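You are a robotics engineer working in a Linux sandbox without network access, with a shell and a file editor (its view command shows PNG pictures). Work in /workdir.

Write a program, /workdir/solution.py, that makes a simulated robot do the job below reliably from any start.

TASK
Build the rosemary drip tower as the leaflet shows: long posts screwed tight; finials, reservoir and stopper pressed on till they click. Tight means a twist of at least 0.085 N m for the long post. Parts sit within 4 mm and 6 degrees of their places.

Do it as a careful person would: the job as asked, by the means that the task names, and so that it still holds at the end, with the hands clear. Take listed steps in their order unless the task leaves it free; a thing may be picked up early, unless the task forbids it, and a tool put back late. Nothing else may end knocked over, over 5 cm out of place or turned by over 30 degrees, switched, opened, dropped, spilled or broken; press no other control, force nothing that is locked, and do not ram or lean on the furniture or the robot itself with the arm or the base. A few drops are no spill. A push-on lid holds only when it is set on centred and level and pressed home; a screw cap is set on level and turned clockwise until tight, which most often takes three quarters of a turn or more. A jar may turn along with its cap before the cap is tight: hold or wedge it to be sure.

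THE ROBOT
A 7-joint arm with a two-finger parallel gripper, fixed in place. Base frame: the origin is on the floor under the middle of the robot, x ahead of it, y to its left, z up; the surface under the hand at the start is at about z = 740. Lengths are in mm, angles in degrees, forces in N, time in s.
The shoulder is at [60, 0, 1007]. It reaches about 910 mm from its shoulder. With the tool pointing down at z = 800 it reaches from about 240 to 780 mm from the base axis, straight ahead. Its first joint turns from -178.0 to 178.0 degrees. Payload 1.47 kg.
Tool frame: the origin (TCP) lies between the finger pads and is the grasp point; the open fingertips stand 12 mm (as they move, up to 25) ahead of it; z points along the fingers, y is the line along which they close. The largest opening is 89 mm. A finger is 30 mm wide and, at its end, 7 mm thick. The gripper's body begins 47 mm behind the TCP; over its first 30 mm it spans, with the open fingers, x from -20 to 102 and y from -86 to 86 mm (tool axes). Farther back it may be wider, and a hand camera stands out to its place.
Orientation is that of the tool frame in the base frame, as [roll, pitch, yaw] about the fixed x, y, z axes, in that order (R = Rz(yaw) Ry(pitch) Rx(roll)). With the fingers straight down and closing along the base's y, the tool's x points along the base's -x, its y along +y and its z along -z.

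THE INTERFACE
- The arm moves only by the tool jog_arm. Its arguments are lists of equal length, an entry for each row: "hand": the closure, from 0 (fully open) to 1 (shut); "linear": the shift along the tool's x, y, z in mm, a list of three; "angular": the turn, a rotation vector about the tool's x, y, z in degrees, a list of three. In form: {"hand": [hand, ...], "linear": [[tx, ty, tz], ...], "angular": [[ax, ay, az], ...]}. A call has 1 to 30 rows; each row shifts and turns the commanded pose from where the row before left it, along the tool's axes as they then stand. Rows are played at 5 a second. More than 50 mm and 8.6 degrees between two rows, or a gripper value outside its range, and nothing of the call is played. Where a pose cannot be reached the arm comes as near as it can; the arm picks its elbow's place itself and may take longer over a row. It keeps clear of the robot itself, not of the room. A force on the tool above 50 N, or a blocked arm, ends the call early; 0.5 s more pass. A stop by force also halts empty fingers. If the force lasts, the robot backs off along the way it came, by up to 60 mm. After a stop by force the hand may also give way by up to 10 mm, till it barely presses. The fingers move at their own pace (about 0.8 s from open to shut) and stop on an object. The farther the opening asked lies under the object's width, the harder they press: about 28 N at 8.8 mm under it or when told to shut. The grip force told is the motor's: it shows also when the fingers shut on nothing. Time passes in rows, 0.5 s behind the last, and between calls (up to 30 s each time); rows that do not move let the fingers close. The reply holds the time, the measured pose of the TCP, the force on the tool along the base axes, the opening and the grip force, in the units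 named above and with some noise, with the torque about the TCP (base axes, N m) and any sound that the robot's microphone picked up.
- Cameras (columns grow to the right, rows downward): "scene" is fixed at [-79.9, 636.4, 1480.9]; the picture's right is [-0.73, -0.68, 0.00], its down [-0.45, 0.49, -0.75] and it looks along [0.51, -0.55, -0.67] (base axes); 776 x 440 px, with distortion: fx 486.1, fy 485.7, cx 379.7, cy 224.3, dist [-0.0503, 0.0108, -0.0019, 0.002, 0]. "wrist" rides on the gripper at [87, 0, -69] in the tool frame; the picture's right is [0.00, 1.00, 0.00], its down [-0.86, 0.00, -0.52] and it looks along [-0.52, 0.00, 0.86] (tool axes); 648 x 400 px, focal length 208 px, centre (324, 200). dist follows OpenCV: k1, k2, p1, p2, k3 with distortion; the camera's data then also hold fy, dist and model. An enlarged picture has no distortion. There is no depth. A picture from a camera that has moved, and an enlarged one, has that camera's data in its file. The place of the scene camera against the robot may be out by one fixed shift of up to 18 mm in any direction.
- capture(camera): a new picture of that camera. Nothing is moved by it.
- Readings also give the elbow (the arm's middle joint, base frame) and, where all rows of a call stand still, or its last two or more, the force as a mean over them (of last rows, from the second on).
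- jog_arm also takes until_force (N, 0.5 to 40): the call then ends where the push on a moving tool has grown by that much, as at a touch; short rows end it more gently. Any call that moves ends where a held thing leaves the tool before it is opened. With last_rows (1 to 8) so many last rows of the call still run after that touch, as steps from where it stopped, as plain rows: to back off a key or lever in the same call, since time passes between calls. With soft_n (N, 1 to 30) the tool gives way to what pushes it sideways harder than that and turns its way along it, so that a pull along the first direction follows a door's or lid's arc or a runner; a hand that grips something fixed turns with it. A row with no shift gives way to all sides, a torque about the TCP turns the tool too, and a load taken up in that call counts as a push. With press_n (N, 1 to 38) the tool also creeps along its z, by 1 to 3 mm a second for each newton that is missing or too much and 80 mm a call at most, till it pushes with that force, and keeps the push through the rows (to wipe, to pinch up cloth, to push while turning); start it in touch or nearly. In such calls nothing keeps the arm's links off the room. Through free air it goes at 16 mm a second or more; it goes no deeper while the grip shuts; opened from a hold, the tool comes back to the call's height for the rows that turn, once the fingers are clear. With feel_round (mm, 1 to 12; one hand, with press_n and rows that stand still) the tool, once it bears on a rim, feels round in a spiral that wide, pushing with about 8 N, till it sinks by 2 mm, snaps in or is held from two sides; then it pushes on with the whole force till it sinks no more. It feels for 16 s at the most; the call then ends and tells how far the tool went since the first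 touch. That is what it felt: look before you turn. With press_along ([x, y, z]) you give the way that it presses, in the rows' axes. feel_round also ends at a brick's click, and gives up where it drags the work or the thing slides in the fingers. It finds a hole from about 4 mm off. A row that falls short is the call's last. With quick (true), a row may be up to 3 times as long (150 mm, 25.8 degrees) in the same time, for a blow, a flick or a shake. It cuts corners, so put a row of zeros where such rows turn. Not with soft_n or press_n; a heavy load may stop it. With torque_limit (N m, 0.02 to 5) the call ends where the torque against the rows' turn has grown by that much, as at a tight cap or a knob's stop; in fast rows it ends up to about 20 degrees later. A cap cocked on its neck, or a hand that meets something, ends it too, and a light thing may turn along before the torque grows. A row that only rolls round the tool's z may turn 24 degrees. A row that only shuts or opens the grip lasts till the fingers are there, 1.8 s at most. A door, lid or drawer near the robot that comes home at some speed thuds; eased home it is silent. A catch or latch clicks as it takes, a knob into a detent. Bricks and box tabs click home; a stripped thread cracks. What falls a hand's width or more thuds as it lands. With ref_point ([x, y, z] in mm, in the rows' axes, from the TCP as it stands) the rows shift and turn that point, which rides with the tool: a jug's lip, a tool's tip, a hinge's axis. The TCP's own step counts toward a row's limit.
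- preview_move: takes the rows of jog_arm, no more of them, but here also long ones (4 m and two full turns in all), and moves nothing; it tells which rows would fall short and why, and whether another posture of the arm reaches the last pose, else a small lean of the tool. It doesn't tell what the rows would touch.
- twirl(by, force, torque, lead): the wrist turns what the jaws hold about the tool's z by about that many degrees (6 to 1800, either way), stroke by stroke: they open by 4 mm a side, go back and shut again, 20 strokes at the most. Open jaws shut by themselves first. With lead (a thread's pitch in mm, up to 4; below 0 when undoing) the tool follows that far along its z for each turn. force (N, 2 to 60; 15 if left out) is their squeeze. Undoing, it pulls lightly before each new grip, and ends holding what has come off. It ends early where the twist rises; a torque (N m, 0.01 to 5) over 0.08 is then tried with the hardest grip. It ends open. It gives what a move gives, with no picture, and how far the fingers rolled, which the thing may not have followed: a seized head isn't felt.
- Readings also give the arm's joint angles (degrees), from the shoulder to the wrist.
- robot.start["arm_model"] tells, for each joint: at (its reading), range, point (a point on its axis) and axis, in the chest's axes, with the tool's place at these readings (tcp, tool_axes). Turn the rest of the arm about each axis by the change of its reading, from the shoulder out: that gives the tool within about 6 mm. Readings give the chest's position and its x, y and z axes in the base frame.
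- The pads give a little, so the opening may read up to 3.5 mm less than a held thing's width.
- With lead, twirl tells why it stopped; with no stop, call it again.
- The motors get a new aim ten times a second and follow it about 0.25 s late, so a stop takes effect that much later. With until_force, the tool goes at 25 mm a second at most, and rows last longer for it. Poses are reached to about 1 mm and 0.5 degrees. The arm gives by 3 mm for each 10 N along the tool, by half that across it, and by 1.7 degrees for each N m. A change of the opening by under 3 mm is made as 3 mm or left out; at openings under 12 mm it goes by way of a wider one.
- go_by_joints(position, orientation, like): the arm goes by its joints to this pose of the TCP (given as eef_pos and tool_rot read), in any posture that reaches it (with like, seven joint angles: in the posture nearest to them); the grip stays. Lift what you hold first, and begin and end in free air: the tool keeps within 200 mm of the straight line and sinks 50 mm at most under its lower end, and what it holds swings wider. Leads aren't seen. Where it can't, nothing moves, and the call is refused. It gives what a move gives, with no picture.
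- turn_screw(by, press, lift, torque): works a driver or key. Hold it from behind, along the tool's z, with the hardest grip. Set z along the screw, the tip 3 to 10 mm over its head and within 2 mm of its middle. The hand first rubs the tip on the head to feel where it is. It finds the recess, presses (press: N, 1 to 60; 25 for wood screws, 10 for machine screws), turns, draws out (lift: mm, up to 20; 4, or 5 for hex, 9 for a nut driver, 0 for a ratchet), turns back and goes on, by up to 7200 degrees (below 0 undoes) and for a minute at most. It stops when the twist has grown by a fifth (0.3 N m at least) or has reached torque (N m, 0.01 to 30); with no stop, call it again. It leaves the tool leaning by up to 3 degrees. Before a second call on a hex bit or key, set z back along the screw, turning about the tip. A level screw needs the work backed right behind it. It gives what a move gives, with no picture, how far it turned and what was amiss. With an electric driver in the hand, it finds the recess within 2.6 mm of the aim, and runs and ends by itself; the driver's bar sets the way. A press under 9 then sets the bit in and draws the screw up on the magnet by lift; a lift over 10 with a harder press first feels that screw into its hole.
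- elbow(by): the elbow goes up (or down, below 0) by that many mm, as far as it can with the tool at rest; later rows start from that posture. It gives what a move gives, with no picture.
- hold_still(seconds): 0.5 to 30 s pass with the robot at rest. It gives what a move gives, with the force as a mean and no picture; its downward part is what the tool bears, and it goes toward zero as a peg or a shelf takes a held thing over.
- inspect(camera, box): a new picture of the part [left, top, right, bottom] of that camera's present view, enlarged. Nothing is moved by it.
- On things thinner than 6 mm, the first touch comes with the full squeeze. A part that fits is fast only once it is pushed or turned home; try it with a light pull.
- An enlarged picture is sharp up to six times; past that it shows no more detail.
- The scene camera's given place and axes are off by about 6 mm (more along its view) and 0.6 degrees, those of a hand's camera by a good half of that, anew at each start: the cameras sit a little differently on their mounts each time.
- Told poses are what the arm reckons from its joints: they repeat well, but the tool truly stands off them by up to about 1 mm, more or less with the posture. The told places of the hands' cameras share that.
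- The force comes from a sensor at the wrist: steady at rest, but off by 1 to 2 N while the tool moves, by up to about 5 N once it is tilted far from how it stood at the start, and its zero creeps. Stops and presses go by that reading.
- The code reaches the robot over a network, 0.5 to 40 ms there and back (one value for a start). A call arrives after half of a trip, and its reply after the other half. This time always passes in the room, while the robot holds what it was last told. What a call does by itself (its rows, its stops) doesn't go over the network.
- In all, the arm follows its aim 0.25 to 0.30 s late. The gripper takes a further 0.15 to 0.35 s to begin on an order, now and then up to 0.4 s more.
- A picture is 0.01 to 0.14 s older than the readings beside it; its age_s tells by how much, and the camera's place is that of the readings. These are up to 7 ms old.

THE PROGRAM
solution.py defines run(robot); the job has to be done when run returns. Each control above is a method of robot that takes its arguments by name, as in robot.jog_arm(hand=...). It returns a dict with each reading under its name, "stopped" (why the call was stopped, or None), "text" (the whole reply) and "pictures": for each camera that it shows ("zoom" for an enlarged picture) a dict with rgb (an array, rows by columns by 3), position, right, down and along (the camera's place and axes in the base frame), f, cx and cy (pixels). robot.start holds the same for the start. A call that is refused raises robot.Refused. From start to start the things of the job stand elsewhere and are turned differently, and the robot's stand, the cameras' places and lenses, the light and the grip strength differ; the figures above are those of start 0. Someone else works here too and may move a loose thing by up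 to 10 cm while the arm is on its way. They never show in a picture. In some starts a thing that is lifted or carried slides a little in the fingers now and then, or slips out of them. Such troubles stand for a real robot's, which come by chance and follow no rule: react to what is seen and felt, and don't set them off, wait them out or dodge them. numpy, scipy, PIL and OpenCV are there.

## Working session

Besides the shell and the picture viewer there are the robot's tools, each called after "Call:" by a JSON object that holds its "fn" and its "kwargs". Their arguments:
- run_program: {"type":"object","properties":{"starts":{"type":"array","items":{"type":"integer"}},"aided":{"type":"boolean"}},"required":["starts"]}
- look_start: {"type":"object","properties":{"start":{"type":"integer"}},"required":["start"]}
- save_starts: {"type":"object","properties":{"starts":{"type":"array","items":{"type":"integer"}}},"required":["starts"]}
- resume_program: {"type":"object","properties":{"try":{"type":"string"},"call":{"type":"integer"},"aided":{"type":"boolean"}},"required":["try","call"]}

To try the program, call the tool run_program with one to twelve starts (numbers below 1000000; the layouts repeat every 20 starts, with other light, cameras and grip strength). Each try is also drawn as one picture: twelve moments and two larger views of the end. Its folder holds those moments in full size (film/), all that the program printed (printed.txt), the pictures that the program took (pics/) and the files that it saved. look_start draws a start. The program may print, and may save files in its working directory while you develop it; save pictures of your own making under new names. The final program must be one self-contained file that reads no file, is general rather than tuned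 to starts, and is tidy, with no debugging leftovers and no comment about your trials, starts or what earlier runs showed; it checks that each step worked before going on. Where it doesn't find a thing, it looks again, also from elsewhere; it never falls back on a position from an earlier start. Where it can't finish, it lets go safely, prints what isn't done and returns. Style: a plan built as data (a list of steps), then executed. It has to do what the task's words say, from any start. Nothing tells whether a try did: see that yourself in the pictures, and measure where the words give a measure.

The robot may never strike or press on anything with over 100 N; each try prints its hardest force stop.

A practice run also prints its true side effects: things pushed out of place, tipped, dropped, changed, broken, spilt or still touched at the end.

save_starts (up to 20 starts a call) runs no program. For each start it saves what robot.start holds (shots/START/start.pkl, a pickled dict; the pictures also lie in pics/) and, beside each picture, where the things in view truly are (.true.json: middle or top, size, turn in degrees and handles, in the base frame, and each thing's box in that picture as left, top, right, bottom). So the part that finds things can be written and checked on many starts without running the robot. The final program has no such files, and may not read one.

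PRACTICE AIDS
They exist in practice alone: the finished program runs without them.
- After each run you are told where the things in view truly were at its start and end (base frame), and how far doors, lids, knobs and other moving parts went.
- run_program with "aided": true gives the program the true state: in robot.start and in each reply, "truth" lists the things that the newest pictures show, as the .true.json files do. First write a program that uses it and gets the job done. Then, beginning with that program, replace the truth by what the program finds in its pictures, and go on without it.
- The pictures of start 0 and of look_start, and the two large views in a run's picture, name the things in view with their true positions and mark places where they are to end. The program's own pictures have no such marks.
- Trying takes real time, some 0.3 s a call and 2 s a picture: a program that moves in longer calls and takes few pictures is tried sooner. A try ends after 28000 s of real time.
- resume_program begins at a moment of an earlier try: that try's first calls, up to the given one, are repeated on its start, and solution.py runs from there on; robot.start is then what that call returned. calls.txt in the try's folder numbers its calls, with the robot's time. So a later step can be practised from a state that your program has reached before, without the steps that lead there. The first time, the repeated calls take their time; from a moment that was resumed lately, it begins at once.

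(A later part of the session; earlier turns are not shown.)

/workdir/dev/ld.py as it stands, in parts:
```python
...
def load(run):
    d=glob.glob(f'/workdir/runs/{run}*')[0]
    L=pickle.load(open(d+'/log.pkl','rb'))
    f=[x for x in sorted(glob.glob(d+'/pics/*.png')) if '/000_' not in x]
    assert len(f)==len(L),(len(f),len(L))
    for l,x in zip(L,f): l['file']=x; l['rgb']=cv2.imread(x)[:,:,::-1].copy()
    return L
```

```bash
cd /workdir; cat src/e_room.py src/f_eyes.py
```

```text
# ---------------------------------------------------------------- planning

LEANS = (0, 5, -5, 10, -10, 17, -17, 25, -25, 35, -35, 45)
SIDE_LEANS = (55, 65, 75, 90, 105, 120)
AZIMUTHS = np.arange(0, 360, 15)
SIGHT_LINE = np.array([-np.sin(np.radians(15)), 0, np.cos(np.radians(15))])
TRAVEL_GAP = 14.0
APPROACH_PLAY = 14.0
RELEASE_PLAY = 8.0
ROWS_PER_DEGREE = np.array([0.35, 0.35, 0.25, 0.25, 0.15, 0.15, 0.13])


def grips(thing):
    """The tool poses, in the part's frame, with which it may be held; each may yet be turned about its axis."""
    kind, tip = thing.kind, fingertips(thing.kind.width)
    if tilt(thing.pose) < 45:
        for lean, side in product(LEANS, (1, -1) if kind.offset else (0,)):
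            tool = pointing(0, lean)
            corners = apply(tool, [[-15, 0, tip], [15, 0, tip]])
            crossing = apply(tool, [-15 * np.clip(lean / 40, -0.85, 0.85), 0, tip])
            yield frame([-crossing[0], side * kind.offset, kind.tips - corners[:, 2].min()]) @ tool
    else:
        for lean, depth in product(SIDE_LEANS, {min(kind.width / 2 - 1.5, most) for most in (7, 16)}):
            tool = pointing(0, lean)
            corners = apply(tool, [[-15, 0, tip], [15, 0, tip]])
            corner = corners[corners[:, 0].argmax()]
            middle = corner[2] + (corners[:, 2].mean() - corner[2]) * max(0.2, 1 - abs(lean - 90) / 40)
            yield frame([depth - corner[0], 0, kind.waist - middle]) @ tool


@dataclass
class Carry:
    """How a part gets to its goal."""
    grip: np.ndarray    # the tool in the frame of the part where it rests
    turn: float         # how far the goal is turned about its axis to suit the arm
    cost: float


class Room:
    """What is known to be where, and how the arm can move among it."""

    def __init__(self, chain, table):
        self.chain, self.table, self.things = chain, table, []

    def obstacles(self, *left_out):
        return np.vstack([np.zeros((0, 3))] + [t.points for t in self.things if t not in left_out])

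    def near(self, thing):
        """The shapes of the things that may hide some of this one."""
        return [t.shape for t in self.things if t is not thing and t.kind is not LEAFLET and apart(t.pose, thing.pose) < 160]

    def nearest(self, kind):
        """The loose part of this kind that is nearest to the robot."""
        loose = [thing for thing in self.things if thing.kind is kind and not thing.fitted]
        if not loose:
            raise Trouble(f"no {kind.name} can be found")
        return min(loose, key=lambda thing: apart(thing.pose, frame(self.chain.shoulder)))

    def has_space(self, thing):
        return all(other.level_distance(thing.points).min() > -4 for other in self.things if other.kind is not RACK)

    def add_rack(self):
        """Places the rack under the posts once all of them are known."""
        rows = [[t.pose[:3, 3] for t in self.things if t.kind is kind] for kind in (LONG_POST, SHORT_POST)]
        if sum(map(len, rows)) == 6 and not any(thing.kind is RACK for thing in self.things):
            one, other = np.mean(rows, axis=1)
            self.things.append(Thing(RACK, frame([*(one + other)[:2] / 2, TABLE_TOP]) @ spin(bearing(one - other) + 90)))

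    def gaps(self, joints, blocks, points, load=None):
        """For each posture, the least gap between the robot with its load and the table, the wall or the points."""
        corners = np.vstack([block.corners for block in blocks])
        tall, gaps = points[points[:, 2] > TABLE_TOP + 60], []
        for pose, links, _ in zip(*self.chain.forward(joints)):
            hand, wrist = apply(inverse(self.table) @ pose, corners), apply(pose, WRIST_POINT)
            found = [block_distance(blocks, apply(inverse(pose), points)), hand[:, 2].min(),
                     TABLE_HALF[0] + 45 - hand[:, 0].max(),
                     segment_distance(links[3], links[5], tall) - LINK_RADIUS,
                     segment_distance(links[5], wrist, tall) - LINK_RADIUS]
            if load:
                part = pose @ load.pose
                found += [block_distance([load.kind.hull], apply(inverse(part), points)),
                          apply(part, load.kind.surface)[:, 2].min() - TABLE_TOP]
            gaps.append(min(found))
        return np.array(gaps)

    def station_costs(self, poses, lift, blocks, points):
        """The cost of working at each pose, coming straight down to it from this high above."""
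        low, slack, high = np.split(self.chain.solve([raised(p, h) for h in (0, 6, lift) for p in poses]), 3)
        slant = np.array([180 - tilt(pose) for pose in poses])
        costs = self.chain.strain(low) + self.chain.strain(high) + (slant / 20) ** 2 + np.abs(low[:, 6]) / 400
        costs[~(np.abs(high - low)[:, 4:].max(1) < 60) | np.isnan(slack[:, 0]) | (slant > 95)] = np.inf
        some = np.isfinite(costs)
        if some.any():
            costs[some] += np.where(self.gaps(low[some], blocks, points) < 0.8, np.inf, 0)
            costs[some] += 12 * np.maximum(1 - self.gaps(slack[some], blocks, points) / 8, 0) ** 2
        return costs

    def plan_carry(self, thing, seat, lift, slant_weight=0.0):
        """The cheapest way to bring a part to its seat, or None."""
        kind, points, best = thing.kind, self.obstacles(thing), None
        taking = PALM + fingers(kind.width + APPROACH_PLAY) + fingers(kind.width)
        leaving = PALM + fingers(kind.width + RELEASE_PLAY) + fingers(kind.width)
        matching = np.subtract.outer(AZIMUTHS, AZIMUTHS) % (kind.symmetry or 1) == 0
        for grip in grips(thing):
            slant = 180 - tilt(grip)
            cost = slant_weight * slant
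            if best and cost + (slant / 20) ** 2 > best.cost or block_distance(PALM, apply(inverse(grip), kind.surface)) < 4:
                continue
            picks = self.station_costs([thing.pose @ spin(a) @ grip for a in AZIMUTHS], thing.lift, taking, points)
            if not np.isfinite(picks).any():
                continue
            puts = self.station_costs([seat @ spin(a) @ grip for a in AZIMUTHS], lift, leaving, points)
            costs = np.where(matching, cost + picks[:, None] + puts, np.inf)
            if costs.min() < (best.cost if best else np.inf):
                pick, put = AZIMUTHS[list(np.unravel_index(costs.argmin(), costs.shape))]
                best = Carry(spin(pick) @ grip, put - pick, costs.min())
        return best

    def viewpoint(self, target, camera, distance, yaws=(0, 45, -45, 90, -90)):
        """The easiest tool pose from which the camera sees the target from this far, or None."""
        poses, costs = [], []
        for yaw, lean in product(yaws, range(-15, 61, 8)):
            tool = pointing(bearing(target - self.chain.shoulder) + yaw, lean)
            poses.append(frame(target - apply(tool, camera + distance * SIGHT_LINE)) @ tool)
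            costs.append(((lean - 15) / 15) ** 2 + abs(yaw) / 90)
        return self.easiest(poses, costs)

    def easiest(self, poses, costs):
        """Of the poses that the open hand can take in free air, the one of least cost, or None."""
        joints, points = self.chain.solve(poses), self.obstacles()
        costs = costs + self.chain.strain(joints)
        for k in np.argsort(costs):
            if np.isfinite(costs[k]) and self.gaps(joints[[k]], PALM + fingers(FULL_OPENING), points)[0] > 20:
                return poses[k]
        return None

    def aloft(self, pose, height):
        """The pose raised to at least this height, and drawn in or out as far as the arm needs."""
        outward = (pose[:3, 3] - self.chain.shoulder) * [1, 1, 0]
        outward /= np.linalg.norm(outward)
        poses = [frame(outward * d) @ raised(pose, max(height - pose[2, 3], 0))
                 for d in (0, -30, 30, -60, 60, -100, 100, -150, -200)]
        return poses[np.argmin(self.chain.strain(self.chain.solve(poses)) + 0.7 * np.arange(len(poses)))]

    def route(self, start, joints, goal, opening, load=None):
        """The postures that lead to the goal by the lowest clear way."""
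        points, blocks = self.obstacles(), PALM + fingers(opening)
        ways = [[goal]] + [[self.aloft(start, h), self.aloft(goal, h), goal]
                           for h in np.arange(min(start[2, 3], goal[2, 3]) + 30, 1350, 40)]
        best = 2.0, None
        for way in ways:
            postures = np.vstack([joints, self.chain.solve(way)])
            if np.isnan(postures).any():
                continue
            path = np.vstack([np.linspace(a, b, int(np.abs(b - a) @ ROWS_PER_DEGREE * 1.5) + 2)
                              for a, b in zip(postures, postures[1:])])
            gaps = self.gaps(path, blocks, points, load)
            if gaps.min() >= min(TRAVEL_GAP, gaps[0] - 1, gaps[-1] - 1):
                return postures
            best = max(best, (gaps.min(), postures), key=lambda item: item[0])
        if best[1] is None:
            raise Trouble("there is no clear way for the arm")
        return best[1]

    def free_places(self, step, gap, *left_out):
        """Level places on the table, at least this far from the things on it."""
        places = grid(TABLE_HALF[0], step)
        places = apply(self.table, places[(np.abs(places[:, :2]) < TABLE_HALF - gap).all(1)]) * [1, 1, 0]
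        for thing in self.things:
            if thing not in left_out and (gap > 10 or thing.kind is not RACK):
                places = places[thing.level_distance(places) > gap]
        return places


class Mover(Arm):
    """The arm on its ways through the room."""

    def __init__(self, robot, room):
        super().__init__(robot)
        self.room, self.load = room, None

    def check(self, stopped):
        if self.load and self.opening < self.load.kind.width - 6:
            raise Slipped(f"the {self.load.kind.name} slipped from the fingers")
        if stopped:
            raise Trouble(f"the arm was stopped: {stopped}")

    def travel(self, goal):
        """Goes to the goal by the joints; where that is refused, it takes the same way in rows."""
        postures = self.room.route(self.pose, self.joints, goal, self.opening, self.load)
        for start, end in zip(postures, postures[1:]):
            legs = np.linspace(start, end, int(abs(end[0] - start[0]) / 55) + 2)
            for first, last in zip(legs, legs[1:]):
                poses = self.room.chain.forward(np.linspace(first, last, int(np.abs(last - first) @ ROWS_PER_DEGREE) + 2))[0]
                if np.abs(last - first).max() > 0.2:
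                    try:
                        self.check(self.swing(poses[-1], last))
                    except self.robot.Refused:
                        self.check(self.glide(poses[0]) or self.play(list(poses[1:])))


# ---------------------------------------------------------------- looking

SEARCH_ORDER = ([BASE], [SHELF], [LONG_POST, SHORT_POST],
                [DISH, CARAFE, CUP, FILTER, POD, LID, FINIAL, VALVE, RESERVOIR, STOPPER])
SURVEY = [(u, -200) for u in (440, 220, 0, -220, -440)] + [(u, 60) for u in (-440, -220, 0, 220, 440)]
SECOND_SURVEY = [(u, -280) for u in (-330, 0, 330)] + [(u, -40) for u in (520, 310, 100, -100, -310, -520)]
# Yaw, lean, sideways offset and height of the tool for the pictures that show how the camera is mounted.
CALIBRATION = [(-135, 0, 0, 150), (-90, 0, -35, 85), (-45, 0, 0, 150), (0, 30, 0, 110),
               (45, 0, 0, 150), (90, 0, -35, 85), (135, 0, 0, 150)]
LEAST_SCORE = 0.33


def rests(kind, upset):
    """The ways in which a part may rest on the table."""
    upright = [standing(kind)] * (upset or kind is not RESERVOIR)
    return upright + [spin(a) @ lying(kind) for a in AZIMUTHS if kind.waist and (upset or kind is RESERVOIR)]


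def surroundings(points, margin):
    return np.vstack([points + shift for shift in circle(margin, 0, 8)])


class Eyes:
    """Takes pictures with the wrist camera and keeps the room's things up to date."""

    def __init__(self, robot, mover, parts):
        self.robot, self.mover, self.room, self.parts = robot, mover, mover.room, parts
        self.lens = Picture(robot.start["pictures"]["wrist"])
        self.camera, self.mount = inverse(mover.pose) @ self.lens.told, np.eye(4)

    def photograph(self, points):
        """A picture enlarged so that it just takes in the points."""
        size = self.lens.size
        uv = np.clip(self.lens.pixels(apply(inverse(self.mover.pose @ self.camera @ self.mount), points)), 0, size)
        half = size / 2 * np.clip((np.ptp(uv, axis=0) / size).max(), 1 / 6, 1)
        middle = np.clip((uv.min(0) + uv.max(0)) / 2, half, size - half)
        time.sleep(0.3)
        reply = self.robot.inspect(camera="wrist", box=np.r_[middle - half, middle + half].round().tolist())
        picture = Picture(reply["pictures"]["zoom"], self.mount)
        picture.cover(fingers(self.mover.opening), self.tool(picture))
        return picture

    def tool(self, picture):
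        return picture.told @ inverse(self.camera)

    def tour(self, targets, distance, radius, yaws=(0, 45, -45, 90, -90)):
        """A picture of the surroundings of each target that can be seen."""
        pictures = []
        self.mover.set_fingers(FULL_OPENING)
        for target in targets:
            pose = self.room.viewpoint(target, self.camera[:3, 3], distance, yaws)
            if pose is not None:
                self.mover.travel(pose)
                pictures.append(self.photograph(target + circle(radius, 0, 12)))
        return pictures

    def survey(self, stations):
        return self.tour(apply(self.room.table, [(u, v, 0) for u, v in stations]), 440, 215)

    def missing(self, kind):
        return self.parts.count(kind) - sum(thing.kind is kind for thing in self.room.things)

    def take_stock(self, pictures, order=SEARCH_ORDER, upset=False):
        """Adds the missing parts that the pictures show to the room."""
        for kinds in order:
            if not any(map(self.missing, kinds)):
                continue
            places = tinted_places(pictures, self.room.free_places(6.0, 4.0))
            found = [(score, Thing(kind, pose)) for kind in kinds if self.missing(kind)
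                     for score, pose in candidates(pictures, kind, rests(kind, upset), places)]
            for score, thing in sorted(found, key=lambda item: -item[0]):
                if score > LEAST_SCORE and self.missing(thing.kind) and self.room.has_space(thing):
                    if thing.kind.symmetry:
                        thing.pose = best_turn(pictures, thing.kind, thing.pose)
                    thing.pose = self.fit_loose(pictures, thing, thing.pose)[0]
                    self.room.things.append(thing)
            self.room.add_rack()

    def fit_loose(self, pictures, thing, pose):
        twist = 5 if tilt(pose) > 45 else 2 if thing.kind.symmetry else 0
        return fit_pose(pictures, thing.kind.solids, pose, [2, 2, 0.5, 0, 0, twist], self.room.near(thing),
                        pivot=frame(Thing(thing.kind, pose).middle))

    def calibrate(self):
        """Finds how the camera sits on its mount, from pictures of the nearest shelf from all sides."""
        shelf = self.room.nearest(SHELF)
        target, pictures = apply(shelf.pose, [0, 0, SHELF.height]), []
        heading = bearing(target - self.room.chain.shoulder)
        for yaw, lean, aside, height in CALIBRATION:
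            options = list(product((0, 10, 20, 30), (0, 40, 80)))
            pose = self.room.easiest([frame(target) @ spin(heading) @ nudge([0, 0, 0, 0, -out, 0])
                                      @ pointing(yaw, lean) @ frame([0, aside, -height - more])
                                      for out, more in options], [out / 10 + more / 20 for out, more in options])
            if pose is not None:
                self.mover.travel(pose)
                pictures.append(self.photograph(target + circle(84, 0, 12)))
        x, found = fit_edges(lambda x: [(p, p.told @ nudge(x[:6]), SHELF.solids, displaced(shelf.pose, x[6:]), ())
                                        for p in pictures],
                             [2.5, 2.5, 2.5, 0.5, 0.5, 0.5, 6, 6, 0.3, 0, 0, 3], (24, 16, 10, 6, 4, 3, 2, 2))
        if found < 0.55 or len(pictures) < 4:
            raise Trouble("the pictures of the shelf don't agree")
        self.mount = nudge(x[:6])

    def learn_room(self):
        """Finds the leaflet, the camera's mount and the parts."""
        pictures = self.survey(SURVEY)
        self.room.things = [Thing(LEAFLET, find_leaflet(pictures, self.room.table))]
        self.take_stock(pictures, SEARCH_ORDER[:3])
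        self.calibrate()
        del self.room.things[1:]
        for picture in pictures:
            picture.pose = picture.told @ self.mount
        self.take_stock(pictures)
        if any(map(self.missing, self.parts)):
            self.take_stock(self.survey(SECOND_SURVEY), upset=True)

    def search(self, kind, around):
        """Looks for a missing part near where it was, then all over the table."""
        around = np.r_[around[:2], TABLE_TOP]
        tours = [lambda: self.tour([around], 330, 160, (0, 45)) + self.tour([around], 330, 160, (-60, -90, 90)),
                 lambda: self.survey(SURVEY), lambda: self.survey(SECOND_SURVEY)]
        for tour in tours:
            pictures = tour()
            self.take_stock(pictures)
            self.take_stock(pictures, upset=True)
            if not self.missing(kind):
                return

    def locate(self, thing):
        """Corrects the pose of a loose part from close by; tells whether it is still there."""
        picture = self.photograph(surroundings(thing.points[::5], 14))
        score, pose = best_shift([picture], thing.kind, thing.pose, grid(7, 0.5), self.room.near(thing))
        pose, found = self.fit_loose([picture], thing, pose)
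        if found > 0.4:
            thing.pose = pose
        return found > 0.4

    def locate_load(self, picture, load):
        """Corrects the pose of the held part in the hand; tells whether it shows."""
        tool = self.tool(picture)
        pads = tool @ frame([0, 0, fingertips(load.kind.width) - 6])
        pose, found = fit_pose([picture], load.kind.solids, tool @ load.pose, [1.5, 0.3, 1, 0.3, 1, 0.5],
                               reaches=(8, 5, 3, 2, 2), pivot=pads)
        if found > 0.4:
            load.pose = inverse(tool) @ pose
        return found > 0.4

    def locate_tower(self, pictures, others=()):
        """Corrects the pose of all that is built; tells whether it shows."""
        tower = [thing for thing in self.room.things if thing.fitted]
        base = tower[0].pose
        solids = [solid.moved(inverse(base) @ thing.pose) for thing in tower for solid in thing.kind.solids]
        pose, found = fit_pose(pictures, solids, raised(base, TABLE_TOP - base[2, 3]), [1.5, 1.5, 0.4, 0, 0, 1.5],
                               others, (8, 5, 3, 2, 2))
        if found > 0.3:
            for thing in tower:
                thing.pose = pose @ inverse(base) @ thing.pose
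        return found > 0.3
```

```bash
cd /workdir; cat src/g_work.py src/h_plan.py dev/hook.py dev/r2.py dev/state.py dev/brief.py dev/show.py dev/build.sh dev/ld.py
```

```text
# ---------------------------------------------------------------- working

TOUCH = 6.0     # the push at which a part counts as resting
HARDEST_PUSH = 42.0
TIGHT = 0.13    # N m, with a margin over the 0.085 that is asked for
SLANT_WEIGHTS = {"rest": 0.0, "screw": 1.0, "click": 0.1}
STEEPEST = {"rest": 46, "screw": 76, "click": 26}


@dataclass
class Step:
    name: str
    kind: Kind
    on: tuple               # the parts that carry it
    height: float           # of its foot above the table
    entry: float            # how far it goes into or over them
    finish: str = "rest"    # rest, screw or click
    at: tuple = (0, 0)      # its place on them


class Builder:
    def __init__(self, robot, plan):
        self.robot = robot
        self.room = Room(Chain(robot.start), find_table(robot.start["pictures"]["scene"]))
        self.mover = Mover(robot, self.room)
        self.eyes = Eyes(robot, self.mover, [BASE] + [step.kind for step in plan])
        self.built, self.last_seen = {}, None

    def prepare(self):
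        self.mover.check(self.mover.glide(raised(self.mover.aim, max(1080 - self.mover.aim[2, 3], 0))))
        self.eyes.learn_room()
        base = self.built["base"] = self.room.nearest(BASE)
        base.fitted = True
        target = apply(base.pose, [0, 0, BASE.height])
        self.eyes.locate_tower(self.eyes.tour([target], 240, 100, (60,)) + self.eyes.tour([target], 240, 100, (-60,)))

    def seat(self, step):
        base = self.built["base"].pose
        middle = np.mean([apply(self.built[name].pose, [*step.at, 0]) for name in step.on], axis=0)
        return frame([*middle[:2], base[2, 3] + step.height], base[:3, :3])

    def hover(self, step):
        """How far above its seat the part, and later the empty hand, is clear of the tower."""
        seat = self.seat(step)
        top = max(t.points[:, 2].max() for t in self.built.values() if apart(t.pose, seat) < 70)
        return max(top + 18 - seat[2, 3], Thing(step.kind, seat).lift)

    def find(self, kind):
        if self.eyes.missing(kind):
            self.eyes.search(kind, self.last_seen)
        return self.room.nearest(kind)

    def lose(self, thing, message):
        self.room.things.remove(thing)
        self.last_seen = thing.middle
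        raise Trouble(message)

    def grasp(self, thing, carry):
        mover, kind = self.mover, thing.kind
        mover.set_fingers(kind.width + APPROACH_PLAY)
        mover.travel(raised(thing.pose @ carry.grip, thing.lift))
        if not self.eyes.locate(thing):
            self.lose(thing, f"the {kind.name} isn't where it was")
        tool = thing.pose @ carry.grip
        mover.check(mover.glide(raised(tool, thing.lift - 15)))
        if mover.glide(tool, 5, until_force=8):
            mover.glide(raised(tool, thing.lift))
            self.lose(thing, f"the fingers met something on their way to the {kind.name}")
        mover.set_fingers(0)
        if abs(mover.opening - kind.width) > 4.5:
            mover.set_fingers(kind.width + APPROACH_PLAY)
            mover.glide(raised(tool, thing.lift))
            self.lose(thing, f"the fingers didn't close on the {kind.name}")
        mover.load = Thing(kind, inverse(mover.pose) @ thing.pose)
        self.room.things.remove(thing)

    def pick(self, thing, carry):
        self.grasp(thing, carry)
        self.mover.check(self.mover.glide(raised(self.mover.aim, thing.lift), 15))

    def look_at_load(self, *more):
        mover, load = self.mover, self.mover.load
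        shown = load.points[load.points[:, 2] > fingertips(load.kind.width) - 30]
        picture = self.eyes.photograph(np.vstack([surroundings(apply(mover.pose, shown[::5]), 10), *more]))
        if not self.eyes.locate_load(picture, load):
            raise Trouble(f"the {load.kind.name} doesn't show in the hand")
        return picture

    def bring(self, step, carry):
        """Takes the held part over its seat; returns the tool's pose with the part seated."""
        mover, load, lift = self.mover, self.mover.load, self.hover(step)

        def place():
            return self.seat(step) @ spin(carry.turn) @ inverse(load.pose)

        mover.travel(raised(place(), lift))
        picture = self.look_at_load(apply(self.seat(step), circle(max(step.kind.radius, 50), step.entry, 12)))
        if not self.eyes.locate_tower([picture], [(step.kind.solids, self.eyes.tool(picture) @ load.pose)]):
            raise Trouble("the tower doesn't show")
        mover.check(mover.glide(raised(place(), lift - 3)))
        return place()

    def lower(self, place, entry):
        """Lowers the held part till it touches; returns how far above its place it ends."""
        mover = self.mover
        near = raised(place, entry + 4)
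        if mover.aim[2, 3] < near[2, 3] or not mover.glide(near, 5, until_force=TOUCH):
            mover.glide(raised(place, -3), max(1.0, (entry + 7) / 29), until_force=TOUCH)
        mover.check(None)
        return mover.pose[2, 3] - place[2, 3]

    def let_go(self, lift):
        mover, load = self.mover, self.mover.load
        thing, mover.load = Thing(load.kind, mover.pose @ load.pose), None
        mover.set_fingers(load.kind.width + RELEASE_PLAY)
        self.room.things.append(thing)
        mover.check(mover.glide(raised(mover.aim, lift), 15))
        return thing

    def stage(self, thing):
        """Stands a part on a free spot of the table where the arm can take it from straight above."""
        places = self.room.free_places(20.0, thing.kind.radius + 25, thing)
        reach = np.linalg.norm((places - self.room.chain.shoulder)[:, :2], axis=1)
        space = np.min([t.level_distance(places) for t in self.room.things if t is not thing], axis=0)
        costs = np.abs(reach - 500) + 0.2 * np.linalg.norm((places - thing.middle)[:, :2], axis=1) - 2 * np.minimum(space, 150)
        for place in places[np.argsort(costs)[:40:8]]:
            spot = frame(place + [0, 0, TABLE_TOP])
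            lift = Thing(thing.kind, spot).lift
            carry = self.room.plan_carry(thing, spot, lift)
            if carry:
                self.pick(thing, carry)
                self.mover.travel(raised(spot @ spin(carry.turn) @ inverse(self.mover.load.pose), lift))
                self.look_at_load()
                place = spot @ spin(carry.turn) @ inverse(self.mover.load.pose)
                self.mover.check(self.mover.glide(raised(place, lift - 3)))
                self.lower(place, 0)
                self.let_go(lift).pose = spot @ spin(carry.turn)
                return
        raise Trouble(f"the {thing.kind.name} can't be taken where it lies")

    def screw(self):
        """Turns the held post clockwise till it is tight."""
        for _ in range(3):
            reply = self.robot.twirl(by=1440, force=20, torque=TIGHT, lead=1.5)
            if self.mover.note(reply):
                return
        raise Trouble("the post doesn't get tight")

    def insert(self, step, place):
        """Lowers the held part into its seat, and pushes it home where it sits tight or has to click."""
        mover, hanging = self.mover, self.mover.reply["force"][2]
        short = self.lower(place, step.entry)
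        if short > step.entry - 1.5:
            mover.play([mover.aim] * 6, press_n=10, feel_round=4, press_along=(-mover.aim[2, :3]).tolist())
            mover.aim, short = mover.pose, mover.pose[2, 3] - place[2, 3]
            if short > step.entry - 1.5:
                raise Trouble(f"the {step.kind.name} doesn't go in")
            place = frame([*(mover.pose - place)[:2, 3], 0]) @ place
        if step.finish == "screw":
            return
        for depth in (5, 9, 13, 17, 22):
            if mover.clicked if step.finish == "click" else mover.pose[2, 3] - place[2, 3] < (0 if short > 2 else 1):
                break
            spare = HARDEST_PUSH - mover.reply["force"][2] + hanging
            mover.glide(raised(place, -depth), 1.5, until_force=float(np.clip(spare, 1, 40)))
        mover.glide(raised(mover.pose, 0.5), 3)

    def settled(self, step, thing):
        """Looks whether the part sits in its place, and if so counts it as part of the tower."""
        picture = self.eyes.photograph(surroundings(thing.points[::5], 25))
        self.eyes.locate_tower([picture], [thing.shape])
        seat = self.seat(step)
        seat = seat @ spin(step.kind.symmetry * round(bearing((inverse(seat) @ thing.pose)[:, 0]) / (step.kind.symmetry or 1)))
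        pose, found = fit_pose([picture], step.kind.solids, seat, [1, 1, 1.5, 1, 1, 1 * bool(step.kind.symmetry)],
                               self.room.near(thing), (8, 5, 3, 2, 2))
        if found < 0.4:
            self.lose(thing, f"the {step.kind.name} doesn't show in its place")
        thing.pose = pose
        if apart(pose, seat) < 2.5 and abs(pose[2, 3] - seat[2, 3]) < 2.5 and tilt(pose) < 3:
            thing.pose, thing.fitted = frame([*(pose - seat)[:2, 3], 0]) @ seat, True
            self.built[step.name] = thing
        return thing.fitted

    def attempt(self, step):
        """Gets a part nearer to being fitted; tells whether it now is."""
        thing, seat, lift = self.find(step.kind), self.seat(step), self.hover(step)
        thing = next((t for t in self.room.things if t.kind is step.kind and not t.fitted and apart(t.pose, seat) < 4
                      and abs(t.pose[2, 3] - seat[2, 3]) < step.entry), thing)
        started = apart(thing.pose, seat) < 4 and thing.pose[2, 3] < seat[2, 3] + step.entry - 2
        carry = self.room.plan_carry(thing, seat, lift, SLANT_WEIGHTS[step.finish])
        if carry is None or 180 - tilt(carry.grip) > STEEPEST[step.finish]:
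            self.stage(thing)
            return False
        self.mover.clicked = False
        if started:
            self.grasp(thing, carry)
            self.insert(step, raised(self.mover.pose, seat[2, 3] - thing.pose[2, 3]))
        else:
            self.pick(thing, carry)
            self.insert(step, self.bring(step, carry))
        if step.finish == "screw":
            if tilt(carry.grip) < 179:
                self.let_go(lift)
                return False
            self.screw()
        return self.settled(step, self.let_go(lift))


# ---------------------------------------------------------------- the plan

LONG_POSTS = tuple(f"long post {n}" for n in (1, 2, 3))
SHORT_POSTS = tuple(f"short post {n}" for n in (1, 2, 3))
PLAN = [
    *(Step(name, LONG_POST, ("base",), 23.0, 12, "screw", at) for name, at in zip(LONG_POSTS, POST_SPOTS)),
    Step("drip dish", DISH, ("base",), 19.2, 3),
    Step("carafe", CARAFE, ("drip dish",), 23.2, 11),
    Step("lower shelf", SHELF, LONG_POSTS, 128.0, 24),
    Step("infusion cup", CUP, ("lower shelf",), 103.8, 34),
    Step("steel filter", FILTER, ("infusion cup",), 121.8, 42),
    Step("rosemary pod", POD, ("steel filter",), 124.8, 49),
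    Step("spreader lid", LID, ("rosemary pod",), 173.8, 9),
    *(Step(name, SHORT_POST, (post,), 138.0, 14) for name, post in zip(SHORT_POSTS, LONG_POSTS)),
    Step("upper shelf", SHELF, SHORT_POSTS, 208.0, 20),
    *(Step(f"finial {n}", FINIAL, (post,), 218.0, 10, "click") for n, post in enumerate(SHORT_POSTS, 1)),
    Step("drip valve", VALVE, ("upper shelf",), 206.9, 11),
    Step("reservoir", RESERVOIR, ("drip valve",), 238.0, 11, "click"),
    Step("stopper", STOPPER, ("reservoir",), 302.8, 11.4, "click"),
]




# ================================================================ DEV HOOKS
import pickle, traceback, base64, zlib
DEV = dict(log=[], n=0, f=None, robot=None, clock=0)
np.set_printoptions(suppress=True, linewidth=200, precision=2)
def say(*a):
    if DEV['f'] is None: DEV['f'] = open('dev.txt', 'w')
    print(f"[{DEV['n']:3d} {DEV['clock']:6.1f} {time.process_time():5.0f}]", *a, file=DEV['f'], flush=True)
class Spy:
    def __init__(self, robot):
        self.r, self.start, self.Refused = robot, robot.start, robot.Refused
    def __getattr__(self, name):
        def call(**kw):
            try:
                r = getattr(self.r, name)(**kw)
            except self.Refused as e:
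                say('REFUSED', name, e); raise
            DEV['n'] += 1; DEV['clock'] = r.get('clock', DEV['clock'])
            if 'truth' in r: DEV['truth'] = r['truth']
            if name not in ('inspect', 'capture'):
                opts = {k: v for k, v in kw.items() if k not in ('hand', 'linear', 'angular', 'position', 'orientation', 'like')}
                extra = {k: v for k, v in r.items() if k not in ('stopped', 'text', 'clock', 'eef_pos', 'tool_rot', 'force', 'torque', 'grip_width', 'grasp_force', 'joint angles', 'elbow', 'chest position', 'chest axes', 'pictures', 'truth', 'mean force') and not k.startswith(('joints allow', 'stopped in'))}
                say(' ', name, len(kw.get('hand', [])), opts or '', r.get('eef_pos'), 'F', r.get('force'), 'w', r.get('grip_width'), (r['stopped'] or '')[:75], extra or '', np.round(r['joint angles']).astype(int) if name == 'go_by_joints' else '')
            DEV.setdefault('texts', []).append((DEV['n'], name, kw, r['text']))
            return r
        return call
_photo = Eyes.photograph
def photo(self, points):
    p = _photo(self, points)
    p.n = DEV['n']
    DEV['log'].append(dict(n=p.n, position=p.told[:3, 3], right=p.told[:3, 0], down=p.told[:3, 1], along=p.told[:3, 2], f=p.f, cx=p.centre[0] + .5, cy=p.centre[1] + .5, mount=self.mount, tool=self.tool(p), w=self.mover.opening, truth=DEV.get('truth'),
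                           things=[(t.kind.name, t.pose, t.fitted) for t in self.room.things], load=self.mover.load and (self.mover.load.kind.name, self.mover.load.pose)))
    return p
Eyes.photograph = photo
_fit = fit_pose
def fit_pose(pictures, solids, pose, spread, others=(), reaches=(5, 3, 2, 2), pivot=None):
    T, found = _fit(pictures, solids, pose, spread, others, reaches, pivot)
    if len(pictures) == 1:
        import sys
        say('   fit', sys._getframe(1).f_code.co_name, 'found %.2f' % found, 'shift', T[:3, 3] - pose[:3, 3], 'turn', turn_vector(T @ inverse(pose)))
        DEV['log'][-1].setdefault('fits', []).append(pictures[0].trace(solids, T, others, 7)[1].astype(np.float32))
    return T, found
def report(room):
    truth = DEV.get('truth') or []
    for t in room.things:
        say('thing', t.kind.name, (t.pose[:3, 3] if t.kind in (LEAFLET, RACK) else t.middle).round(1), 'yaw %.0f tilt %.0f' % (bearing(t.pose[:3, 2] if tilt(t.pose) > 45 else t.pose[:3, 0]), tilt(t.pose)))
def finish():
    pickle.dump(DEV['log'], open('log.pkl', 'wb')); pickle.dump(DEV.get('texts'), open('texts.pkl', 'wb'))
def save_state(b, tag):
    names = {id(t): n for n, t in b.built.items()}
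    st = dict(things=[(t.kind.name, t.pose, t.fitted, names.get(id(t))) for t in b.room.things], mount=b.eyes.mount, camera=b.eyes.camera, table=b.room.table, closure=b.mover.closure, aim=b.mover.aim,
              start={k: v for k, v in DEV['start'].items() if k in ('arm_model', 'chest position', 'eef_pos', 'tool_rot')}, lens=(b.eyes.lens.f, b.eyes.lens.centre), n=DEV['n'], load=b.mover.load and (b.mover.load.kind.name, b.mover.load.pose))
    DEV.setdefault('states', {})[DEV['n']] = st
    pickle.dump(DEV['states'], open('states.pkl', 'wb')); say('=== STATE', tag)
def make_builder(robot):
    if 'STATE' not in globals():
        DEV['start'] = robot.start
        return Builder(robot, PLAN)
    st = pickle.loads(zlib.decompress(base64.b64decode(STATE)))
    kinds = {k.name: k for k in globals().values() if isinstance(k, Kind)}
    DEV['start'], DEV['n'] = st['start'], st['n']
    b = Builder.__new__(Builder); b.robot = robot
    b.room = Room(Chain(st['start']), st['table']); b.mover = Mover(robot, b.room); b.mover.closure, b.mover.aim = st['closure'], st['aim']
    b.mover.load = st['load'] and Thing(kinds[st['load'][0]], st['load'][1])
    e = b.eyes = Eyes.__new__(Eyes); e.robot, e.mover, e.room, e.parts = robot, b.mover, b.room, [BASE] + [s.kind for s in PLAN]
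    e.lens = Picture(dict(right=[1, 0, 0], down=[0, 1, 0], along=[0, 0, 1], position=[0, 0, 0], rgb=np.zeros((400, 648, 3), np.uint8), f=st['lens'][0], cx=st['lens'][1][0] + .5, cy=st['lens'][1][1] + .5))
    b.last_seen = None
    e.camera, e.mount, b.built = st['camera'], st['mount'], {}
    for kind, pose, fitted, name in st['things']:
        b.room.things.append(Thing(kinds[kind], pose, fitted))
        if name: b.built[name] = b.room.things[-1]
    return b

_plan = Room.plan_carry
def plan(self, thing, seat, lift, w=0.0):
    c = _plan(self, thing, seat, lift, w)
    say('plan', thing.kind.name, c and ('cost %.1f lean %.0f' % (c.cost, 180 - tilt(c.grip)), c.grip[:3, 3]))
    return c
Room.plan_carry = plan
_lower = Builder.lower
def lower(self, place, entry):
    r = _lower(self, place, entry); say('short %.1f' % r); return r
Builder.lower = lower
def run(robot):
    robot = Spy(robot)
    try:
        b = make_builder(robot); m = b.mover
        if not b.built:
            b.prepare(); report(b.room); say('mount', b.eyes.mount[:3, 3], turn_vector(b.eyes.mount)); save_state(b, 'prepared')
        for step in PLAN:
            if step.name in b.built: continue
            for k in range(3):
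                if b.attempt(step): break
            else: raise Trouble('tries')
            save_state(b, step.name)
    except Exception:
        print(traceback.format_exc()[-400:])
    finish()
# state.py RUN CALL -> dev/st.py
import sys,glob,pickle,zlib,base64
S=pickle.load(open(glob.glob(f'/workdir/runs/{sys.argv[1]}*')[0]+'/states.pkl','rb'))
open('/workdir/dev/st.py','w').write('STATE = %r\n'%base64.b64encode(zlib.compress(pickle.dumps(S[int(sys.argv[2])]))).decode())
# brief.py RUN [from] : one line per step
import sys,glob,re
d=sorted(glob.glob(f'/workdir/runs/{sys.argv[1]}*'))
for d in d:
    print('#',d.split('/')[-1]); line=''
    for l in open(d+'/dev.txt'):
        n=int(l[1:l.index(']')].split()[0]); t=l[l.index(']')+1:].strip()
        if len(sys.argv)>2 and n<int(sys.argv[2]): continue
        m=re.match(r'fit (\w+) found (\S+) shift \[(.*?)\] turn \[(.*?)\]',t)
        if m:
            sh=[float(x) for x in m[3].split()]; tu=[float(x) for x in m[4].split()]
            line+=f" {dict(fit_loose='P',locate_load='H',locate_tower='T',settled='S').get(m[1],m[1])}{m[2][1:]}"
            if max(map(abs,sh))>1.2 or max(map(abs,tu))>1.2: line+='(%.1f %.1f %.1f|%.0f %.0f %.0f)'%(*sh,*tu)
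        elif t.startswith('plan'): line+=' '+(re.sub(r"plan .*cost (\S+) lean (\d+).*",r"c\1/\2",t) if 'cost' in t else 'noplan')
        elif t.startswith('short'): line+=' s'+t[6:]
        elif t.startswith('=== STATE'): print(n,t[10:]+':'+line); line=''
        elif t.startswith(('REFUSED','TROUBLE')): line+=f' !{n} '+t[:90]+'!'
        elif t.startswith('twirl'): line+=' tw'+re.search(r"rolled': (\d+)",t)[1]+('*' if 'twist' in t else '')
        elif 'sound' in t or 'heard' in t or 'feel_round' in t or 'left' in t: line+=f' <{n} '+re.search(r'F (\[.*?\])',t)[1]+t[t.index(' w '):][8:].strip()[:110]+'>'
    print('..',line)
# show.py RUN scale cols n n n ... -> /tmp/a.png  (overlays of fits)
import sys,glob,pickle,cv2,numpy as np
from mont import mont
d=glob.glob(f'/workdir/runs/{sys.argv[1]}*')[0]
L=pickle.load(open(d+'/log.pkl','rb'))
F=[x for x in sorted(glob.glob(d+'/pics/*.png')) if '/000_' not in x][-len(L):]
out=[]; want=[int(a) for a in sys.argv[4:]]
for l,f in zip(L,F):
    if l['n'] in want or not want:
        im=cv2.imread(f); im=(255*(im/255.)**.8).astype(np.uint8)
        for k,uv in enumerate(l.get('fits',[])[-3:]):
            for u in uv: cv2.circle(im,tuple((u*16).astype(int)),20,[(0,255,255),(255,0,255),(0,255,0)][k],-1,cv2.LINE_AA,4)
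        cv2.putText(im,str(l['n']),(5,25),0,.9,(0,0,255),2); out.append(im)
mont(out,'/tmp/a.png',int(sys.argv[3]),float(sys.argv[2]))
#!/bin/bash
# build.sh [extra dev files...]
cd /workdir; cat src/*.py "$@" > solution.py; python3 -m py_compile solution.py && wc -l solution.py
import pickle,glob,cv2,numpy as np,json
def load(run):
    d=glob.glob(f'/workdir/runs/{run}*')[0]
    L=pickle.load(open(d+'/log.pkl','rb'))
    f=[x for x in sorted(glob.glob(d+'/pics/*.png')) if '/000_' not in x]
    assert len(f)==len(L),(len(f),len(L))
    for l,x in zip(L,f): l['file']=x; l['rgb']=cv2.imread(x)[:,:,::-1].copy()
    return L
```

```bash
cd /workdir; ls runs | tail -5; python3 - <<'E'
import pickle,glob
T=pickle.load(open(glob.glob('/workdir/runs/019*')[0]+'/texts.pkl','rb'))
for n,name,kw,t in T:
    if 304<=n<=314:
        print(n,name,{k:v for k,v in kw.items() if k not in('hand','linear','angular')},len(kw.get('hand',[])))
        print('   ',' | '.join(l for l in t.split('\n') if not l.startswith(('chest','joint angles','elbow')))[:520])
import collections
c=collections.Counter()
for r in glob.glob('/workdir/runs/01[2-9]*/texts.pkl'):
    for n,name,kw,t in pickle.load(open(r,'rb')) or []:
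        for l in t.split('\n'): c[l[:14]]+=1
print([k for k in c if not k.startswith(('clock','eef','tool','force','torque','grip','grasp','joint','elbow','chest'))])
E
```

```text
015_start3
016_start3
017_start3
018_start3
019_start3
304 jog_arm {} 1
    clock: 734.6 | eef_pos: [277.2, 348.4, 1029.9] | tool_rot: [-179.8, 5.2, 71.9] | force: [-0.4, 0.6, 0.2] | torque: [-0.07, -0.08, 0.0] | grip_width: 17.5 | grasp_force: 27.8 | joints allow a turn about the tool's z of: [190.0, -160.0]
305 jog_arm {'until_force': 6.0} 6
    clock: 736.3 | eef_pos: [277.2, 348.5, 1001.5] | tool_rot: [-179.8, 5.2, 71.9] | force: [-0.3, 0.7, 0.6] | torque: [-0.07, -0.05, 0.01] | grip_width: 17.5 | grasp_force: 27.5 | joints allow a turn about the tool's z of: [190.0, -160.0]
306 jog_arm {'until_force': 6.0} 18
    clock: 740.5 | eef_pos: [277.6, 350.3, 988.5] | tool_rot: [-179.8, 4.9, 71.9] | force: [-0.9, 0.5, 5.8] | torque: [-0.08, -0.06, 0.01] | grip_width: 17.5 | grasp_force: 28.1 | joints allow a turn about the tool's z of: [190.0, -160.0]
307 jog_arm {'until_force': 36.400000000000006} 2
    clock: 741.5 | eef_pos: [277.4, 350.5, 988.4] | tool_rot: [-179.9, 4.7, 71.9] | force: [-0.6, 0.1, 9.1] | torque: [-0.1, -0.07, 0.0] | grip_width: 17.5 | grasp_force: 28.4 | joints allow a turn about the tool's z of: [190.0, -160.0]
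308 jog_arm {'until_force': 33.1} 3
    clock: 742.7 | eef_pos: [277.9, 351.3, 988.4] | tool_rot: [-180.0, 4.5, 71.9] | force: [-1.1, -0.4, 15.2] | torque: [-0.08, -0.08, 0.0] | grip_width: 17.5 | grasp_force: 27.3 | joints allow a turn about the tool's z of: [190.0, -160.0]
309 jog_arm {'until_force': 27.0} 3
    clock: 743.8 | eef_pos: [278.1, 351.4, 986.3] | tool_rot: [180.0, 4.3, 71.9] | force: [-1.2, -0.1, 17.7] | torque: [-0.06, -0.02, 0.0] | grip_width: 17.5 | grasp_force: 27.9 | joints allow a turn about the tool's z of: [190.0, -160.0]
310 jog_arm {'until_force': 24.5} 3
    clock: 745.0 | eef_pos: [278.6, 352.1, 984.3] | tool_rot: [-180.0, 4.1, 71.9] | force: [-1.4, -0.3, 21.6] | torque: [-0.11, -0.02, 0.01] | grip_width: 17.5 | grasp_force: 27.3 | joints allow a turn about the tool's z of: [190.0, -160.0]
311 jog_arm {'until_force': 20.599999999999998} 4
    clock: 746.4 | eef_pos: [278.8, 352.8, 983.2] | tool_rot: [179.9, 3.8, 71.9] | force: [-2.1, -0.5, 26.9] | torque: [-0.06, -0.06, -0.01] | grip_width: 17.5 | grasp_force: 27.8 | joints allow a turn about the tool's z of: [190.0, -160.0]
312 jog_arm {} 7
    clock: 748.3 | eef_pos: [278.7, 352.8, 984.5] | tool_rot: [179.8, 3.9, 71.9] | force: [-0.6, 0.2, 0.4] | torque: [-0.06, -0.08, 0.0] | grip_width: 17.5 | grasp_force: 27.8 | joints allow a turn about the tool's z of: [190.0, -160.0]
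313 jog_arm {} 1
    clock: 749.5 | eef_pos: [278.7, 353.1, 984.8] | tool_rot: [179.8, 3.9, 71.9] | force: [-0.2, 0.7, 0.8] | mean force: [-0.36, 0.57, 0.62] | torque: [-0.08, -0.03, 0.0] | grip_width: 25.8 | grasp_force: 0.1 | joints allow a turn about the tool's z of: [190.0, -160.0]
314 jog_arm {} 4
    clock: 750.9 | eef_pos: [278.8, 353.3, 1030.3] | tool_rot: [179.8, 3.9, 71.9] | force: [-0.5, 0.4, 0.4] | torque: [-0.05, -0.09, -0.01] | grip_width: 25.8 | grasp_force: 0.0 | joints allow a turn about the tool's z of: [190.0, -160.0]
['mean force: [0', '4.26 times; it', 'mean force: [-', '2.13 times; it', 'stopped in row', 'fingers rolled', 'strokes: 7', 'strokes: 2', 'stopped: the t', '3.52 times; it', '4.21 times; it', 'strokes: 8', '3.48 times; it', '2.14 times; it', '3.45 times; it', '3.58 times; it', '2.04 times; it', '4.24 times; it', '3.32 times; it', '1.98 times; it', '4.08 times; it', '1.85 times; it', '1.64 times; it', '1.66 times; it', '3.38 times; it', '2.23 times; it', '3.17 times; it', '2.45 times; it', '3.36 times; it', '3.60 times; it', '2.42 times; it', '4.12 times; it', '3.57 times; it', '4.15 times; it', '2.12 times; it', '1.78 times; it', '1.84 times; it', '1.83 times; it', '1.79 times; it', '1.88 times; it', '1.86 times; it', '2.80 times; it', '2.19 times; it', '2.82 times; it', '2.32 times; it', '2.79 times; it', '2.20 times; it', '2.81 times; it', '2.08 times; it', '2.07 times; it', '1.63 times; it', 'strokes: 4', 'strokes: 5', '4.70 times; it', '2.64 times; it', '2.56 times; it', '2.53 times; it', '2.65 times; it', '2.76 times; it', '2.62 times; it', '3.95 times; it', '4.00 times; it', '2.50 times; it', '4.76 times; it', '2.18 times; it', '3.74 times; it', '4.71 times; it', '3.75 times; it', '2.22 times; it', '1.87 times; it', '1.60 times; it',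 '1.65 times; it', '6.00 times; it', '2.74 times; it', '2.96 times; it']
```

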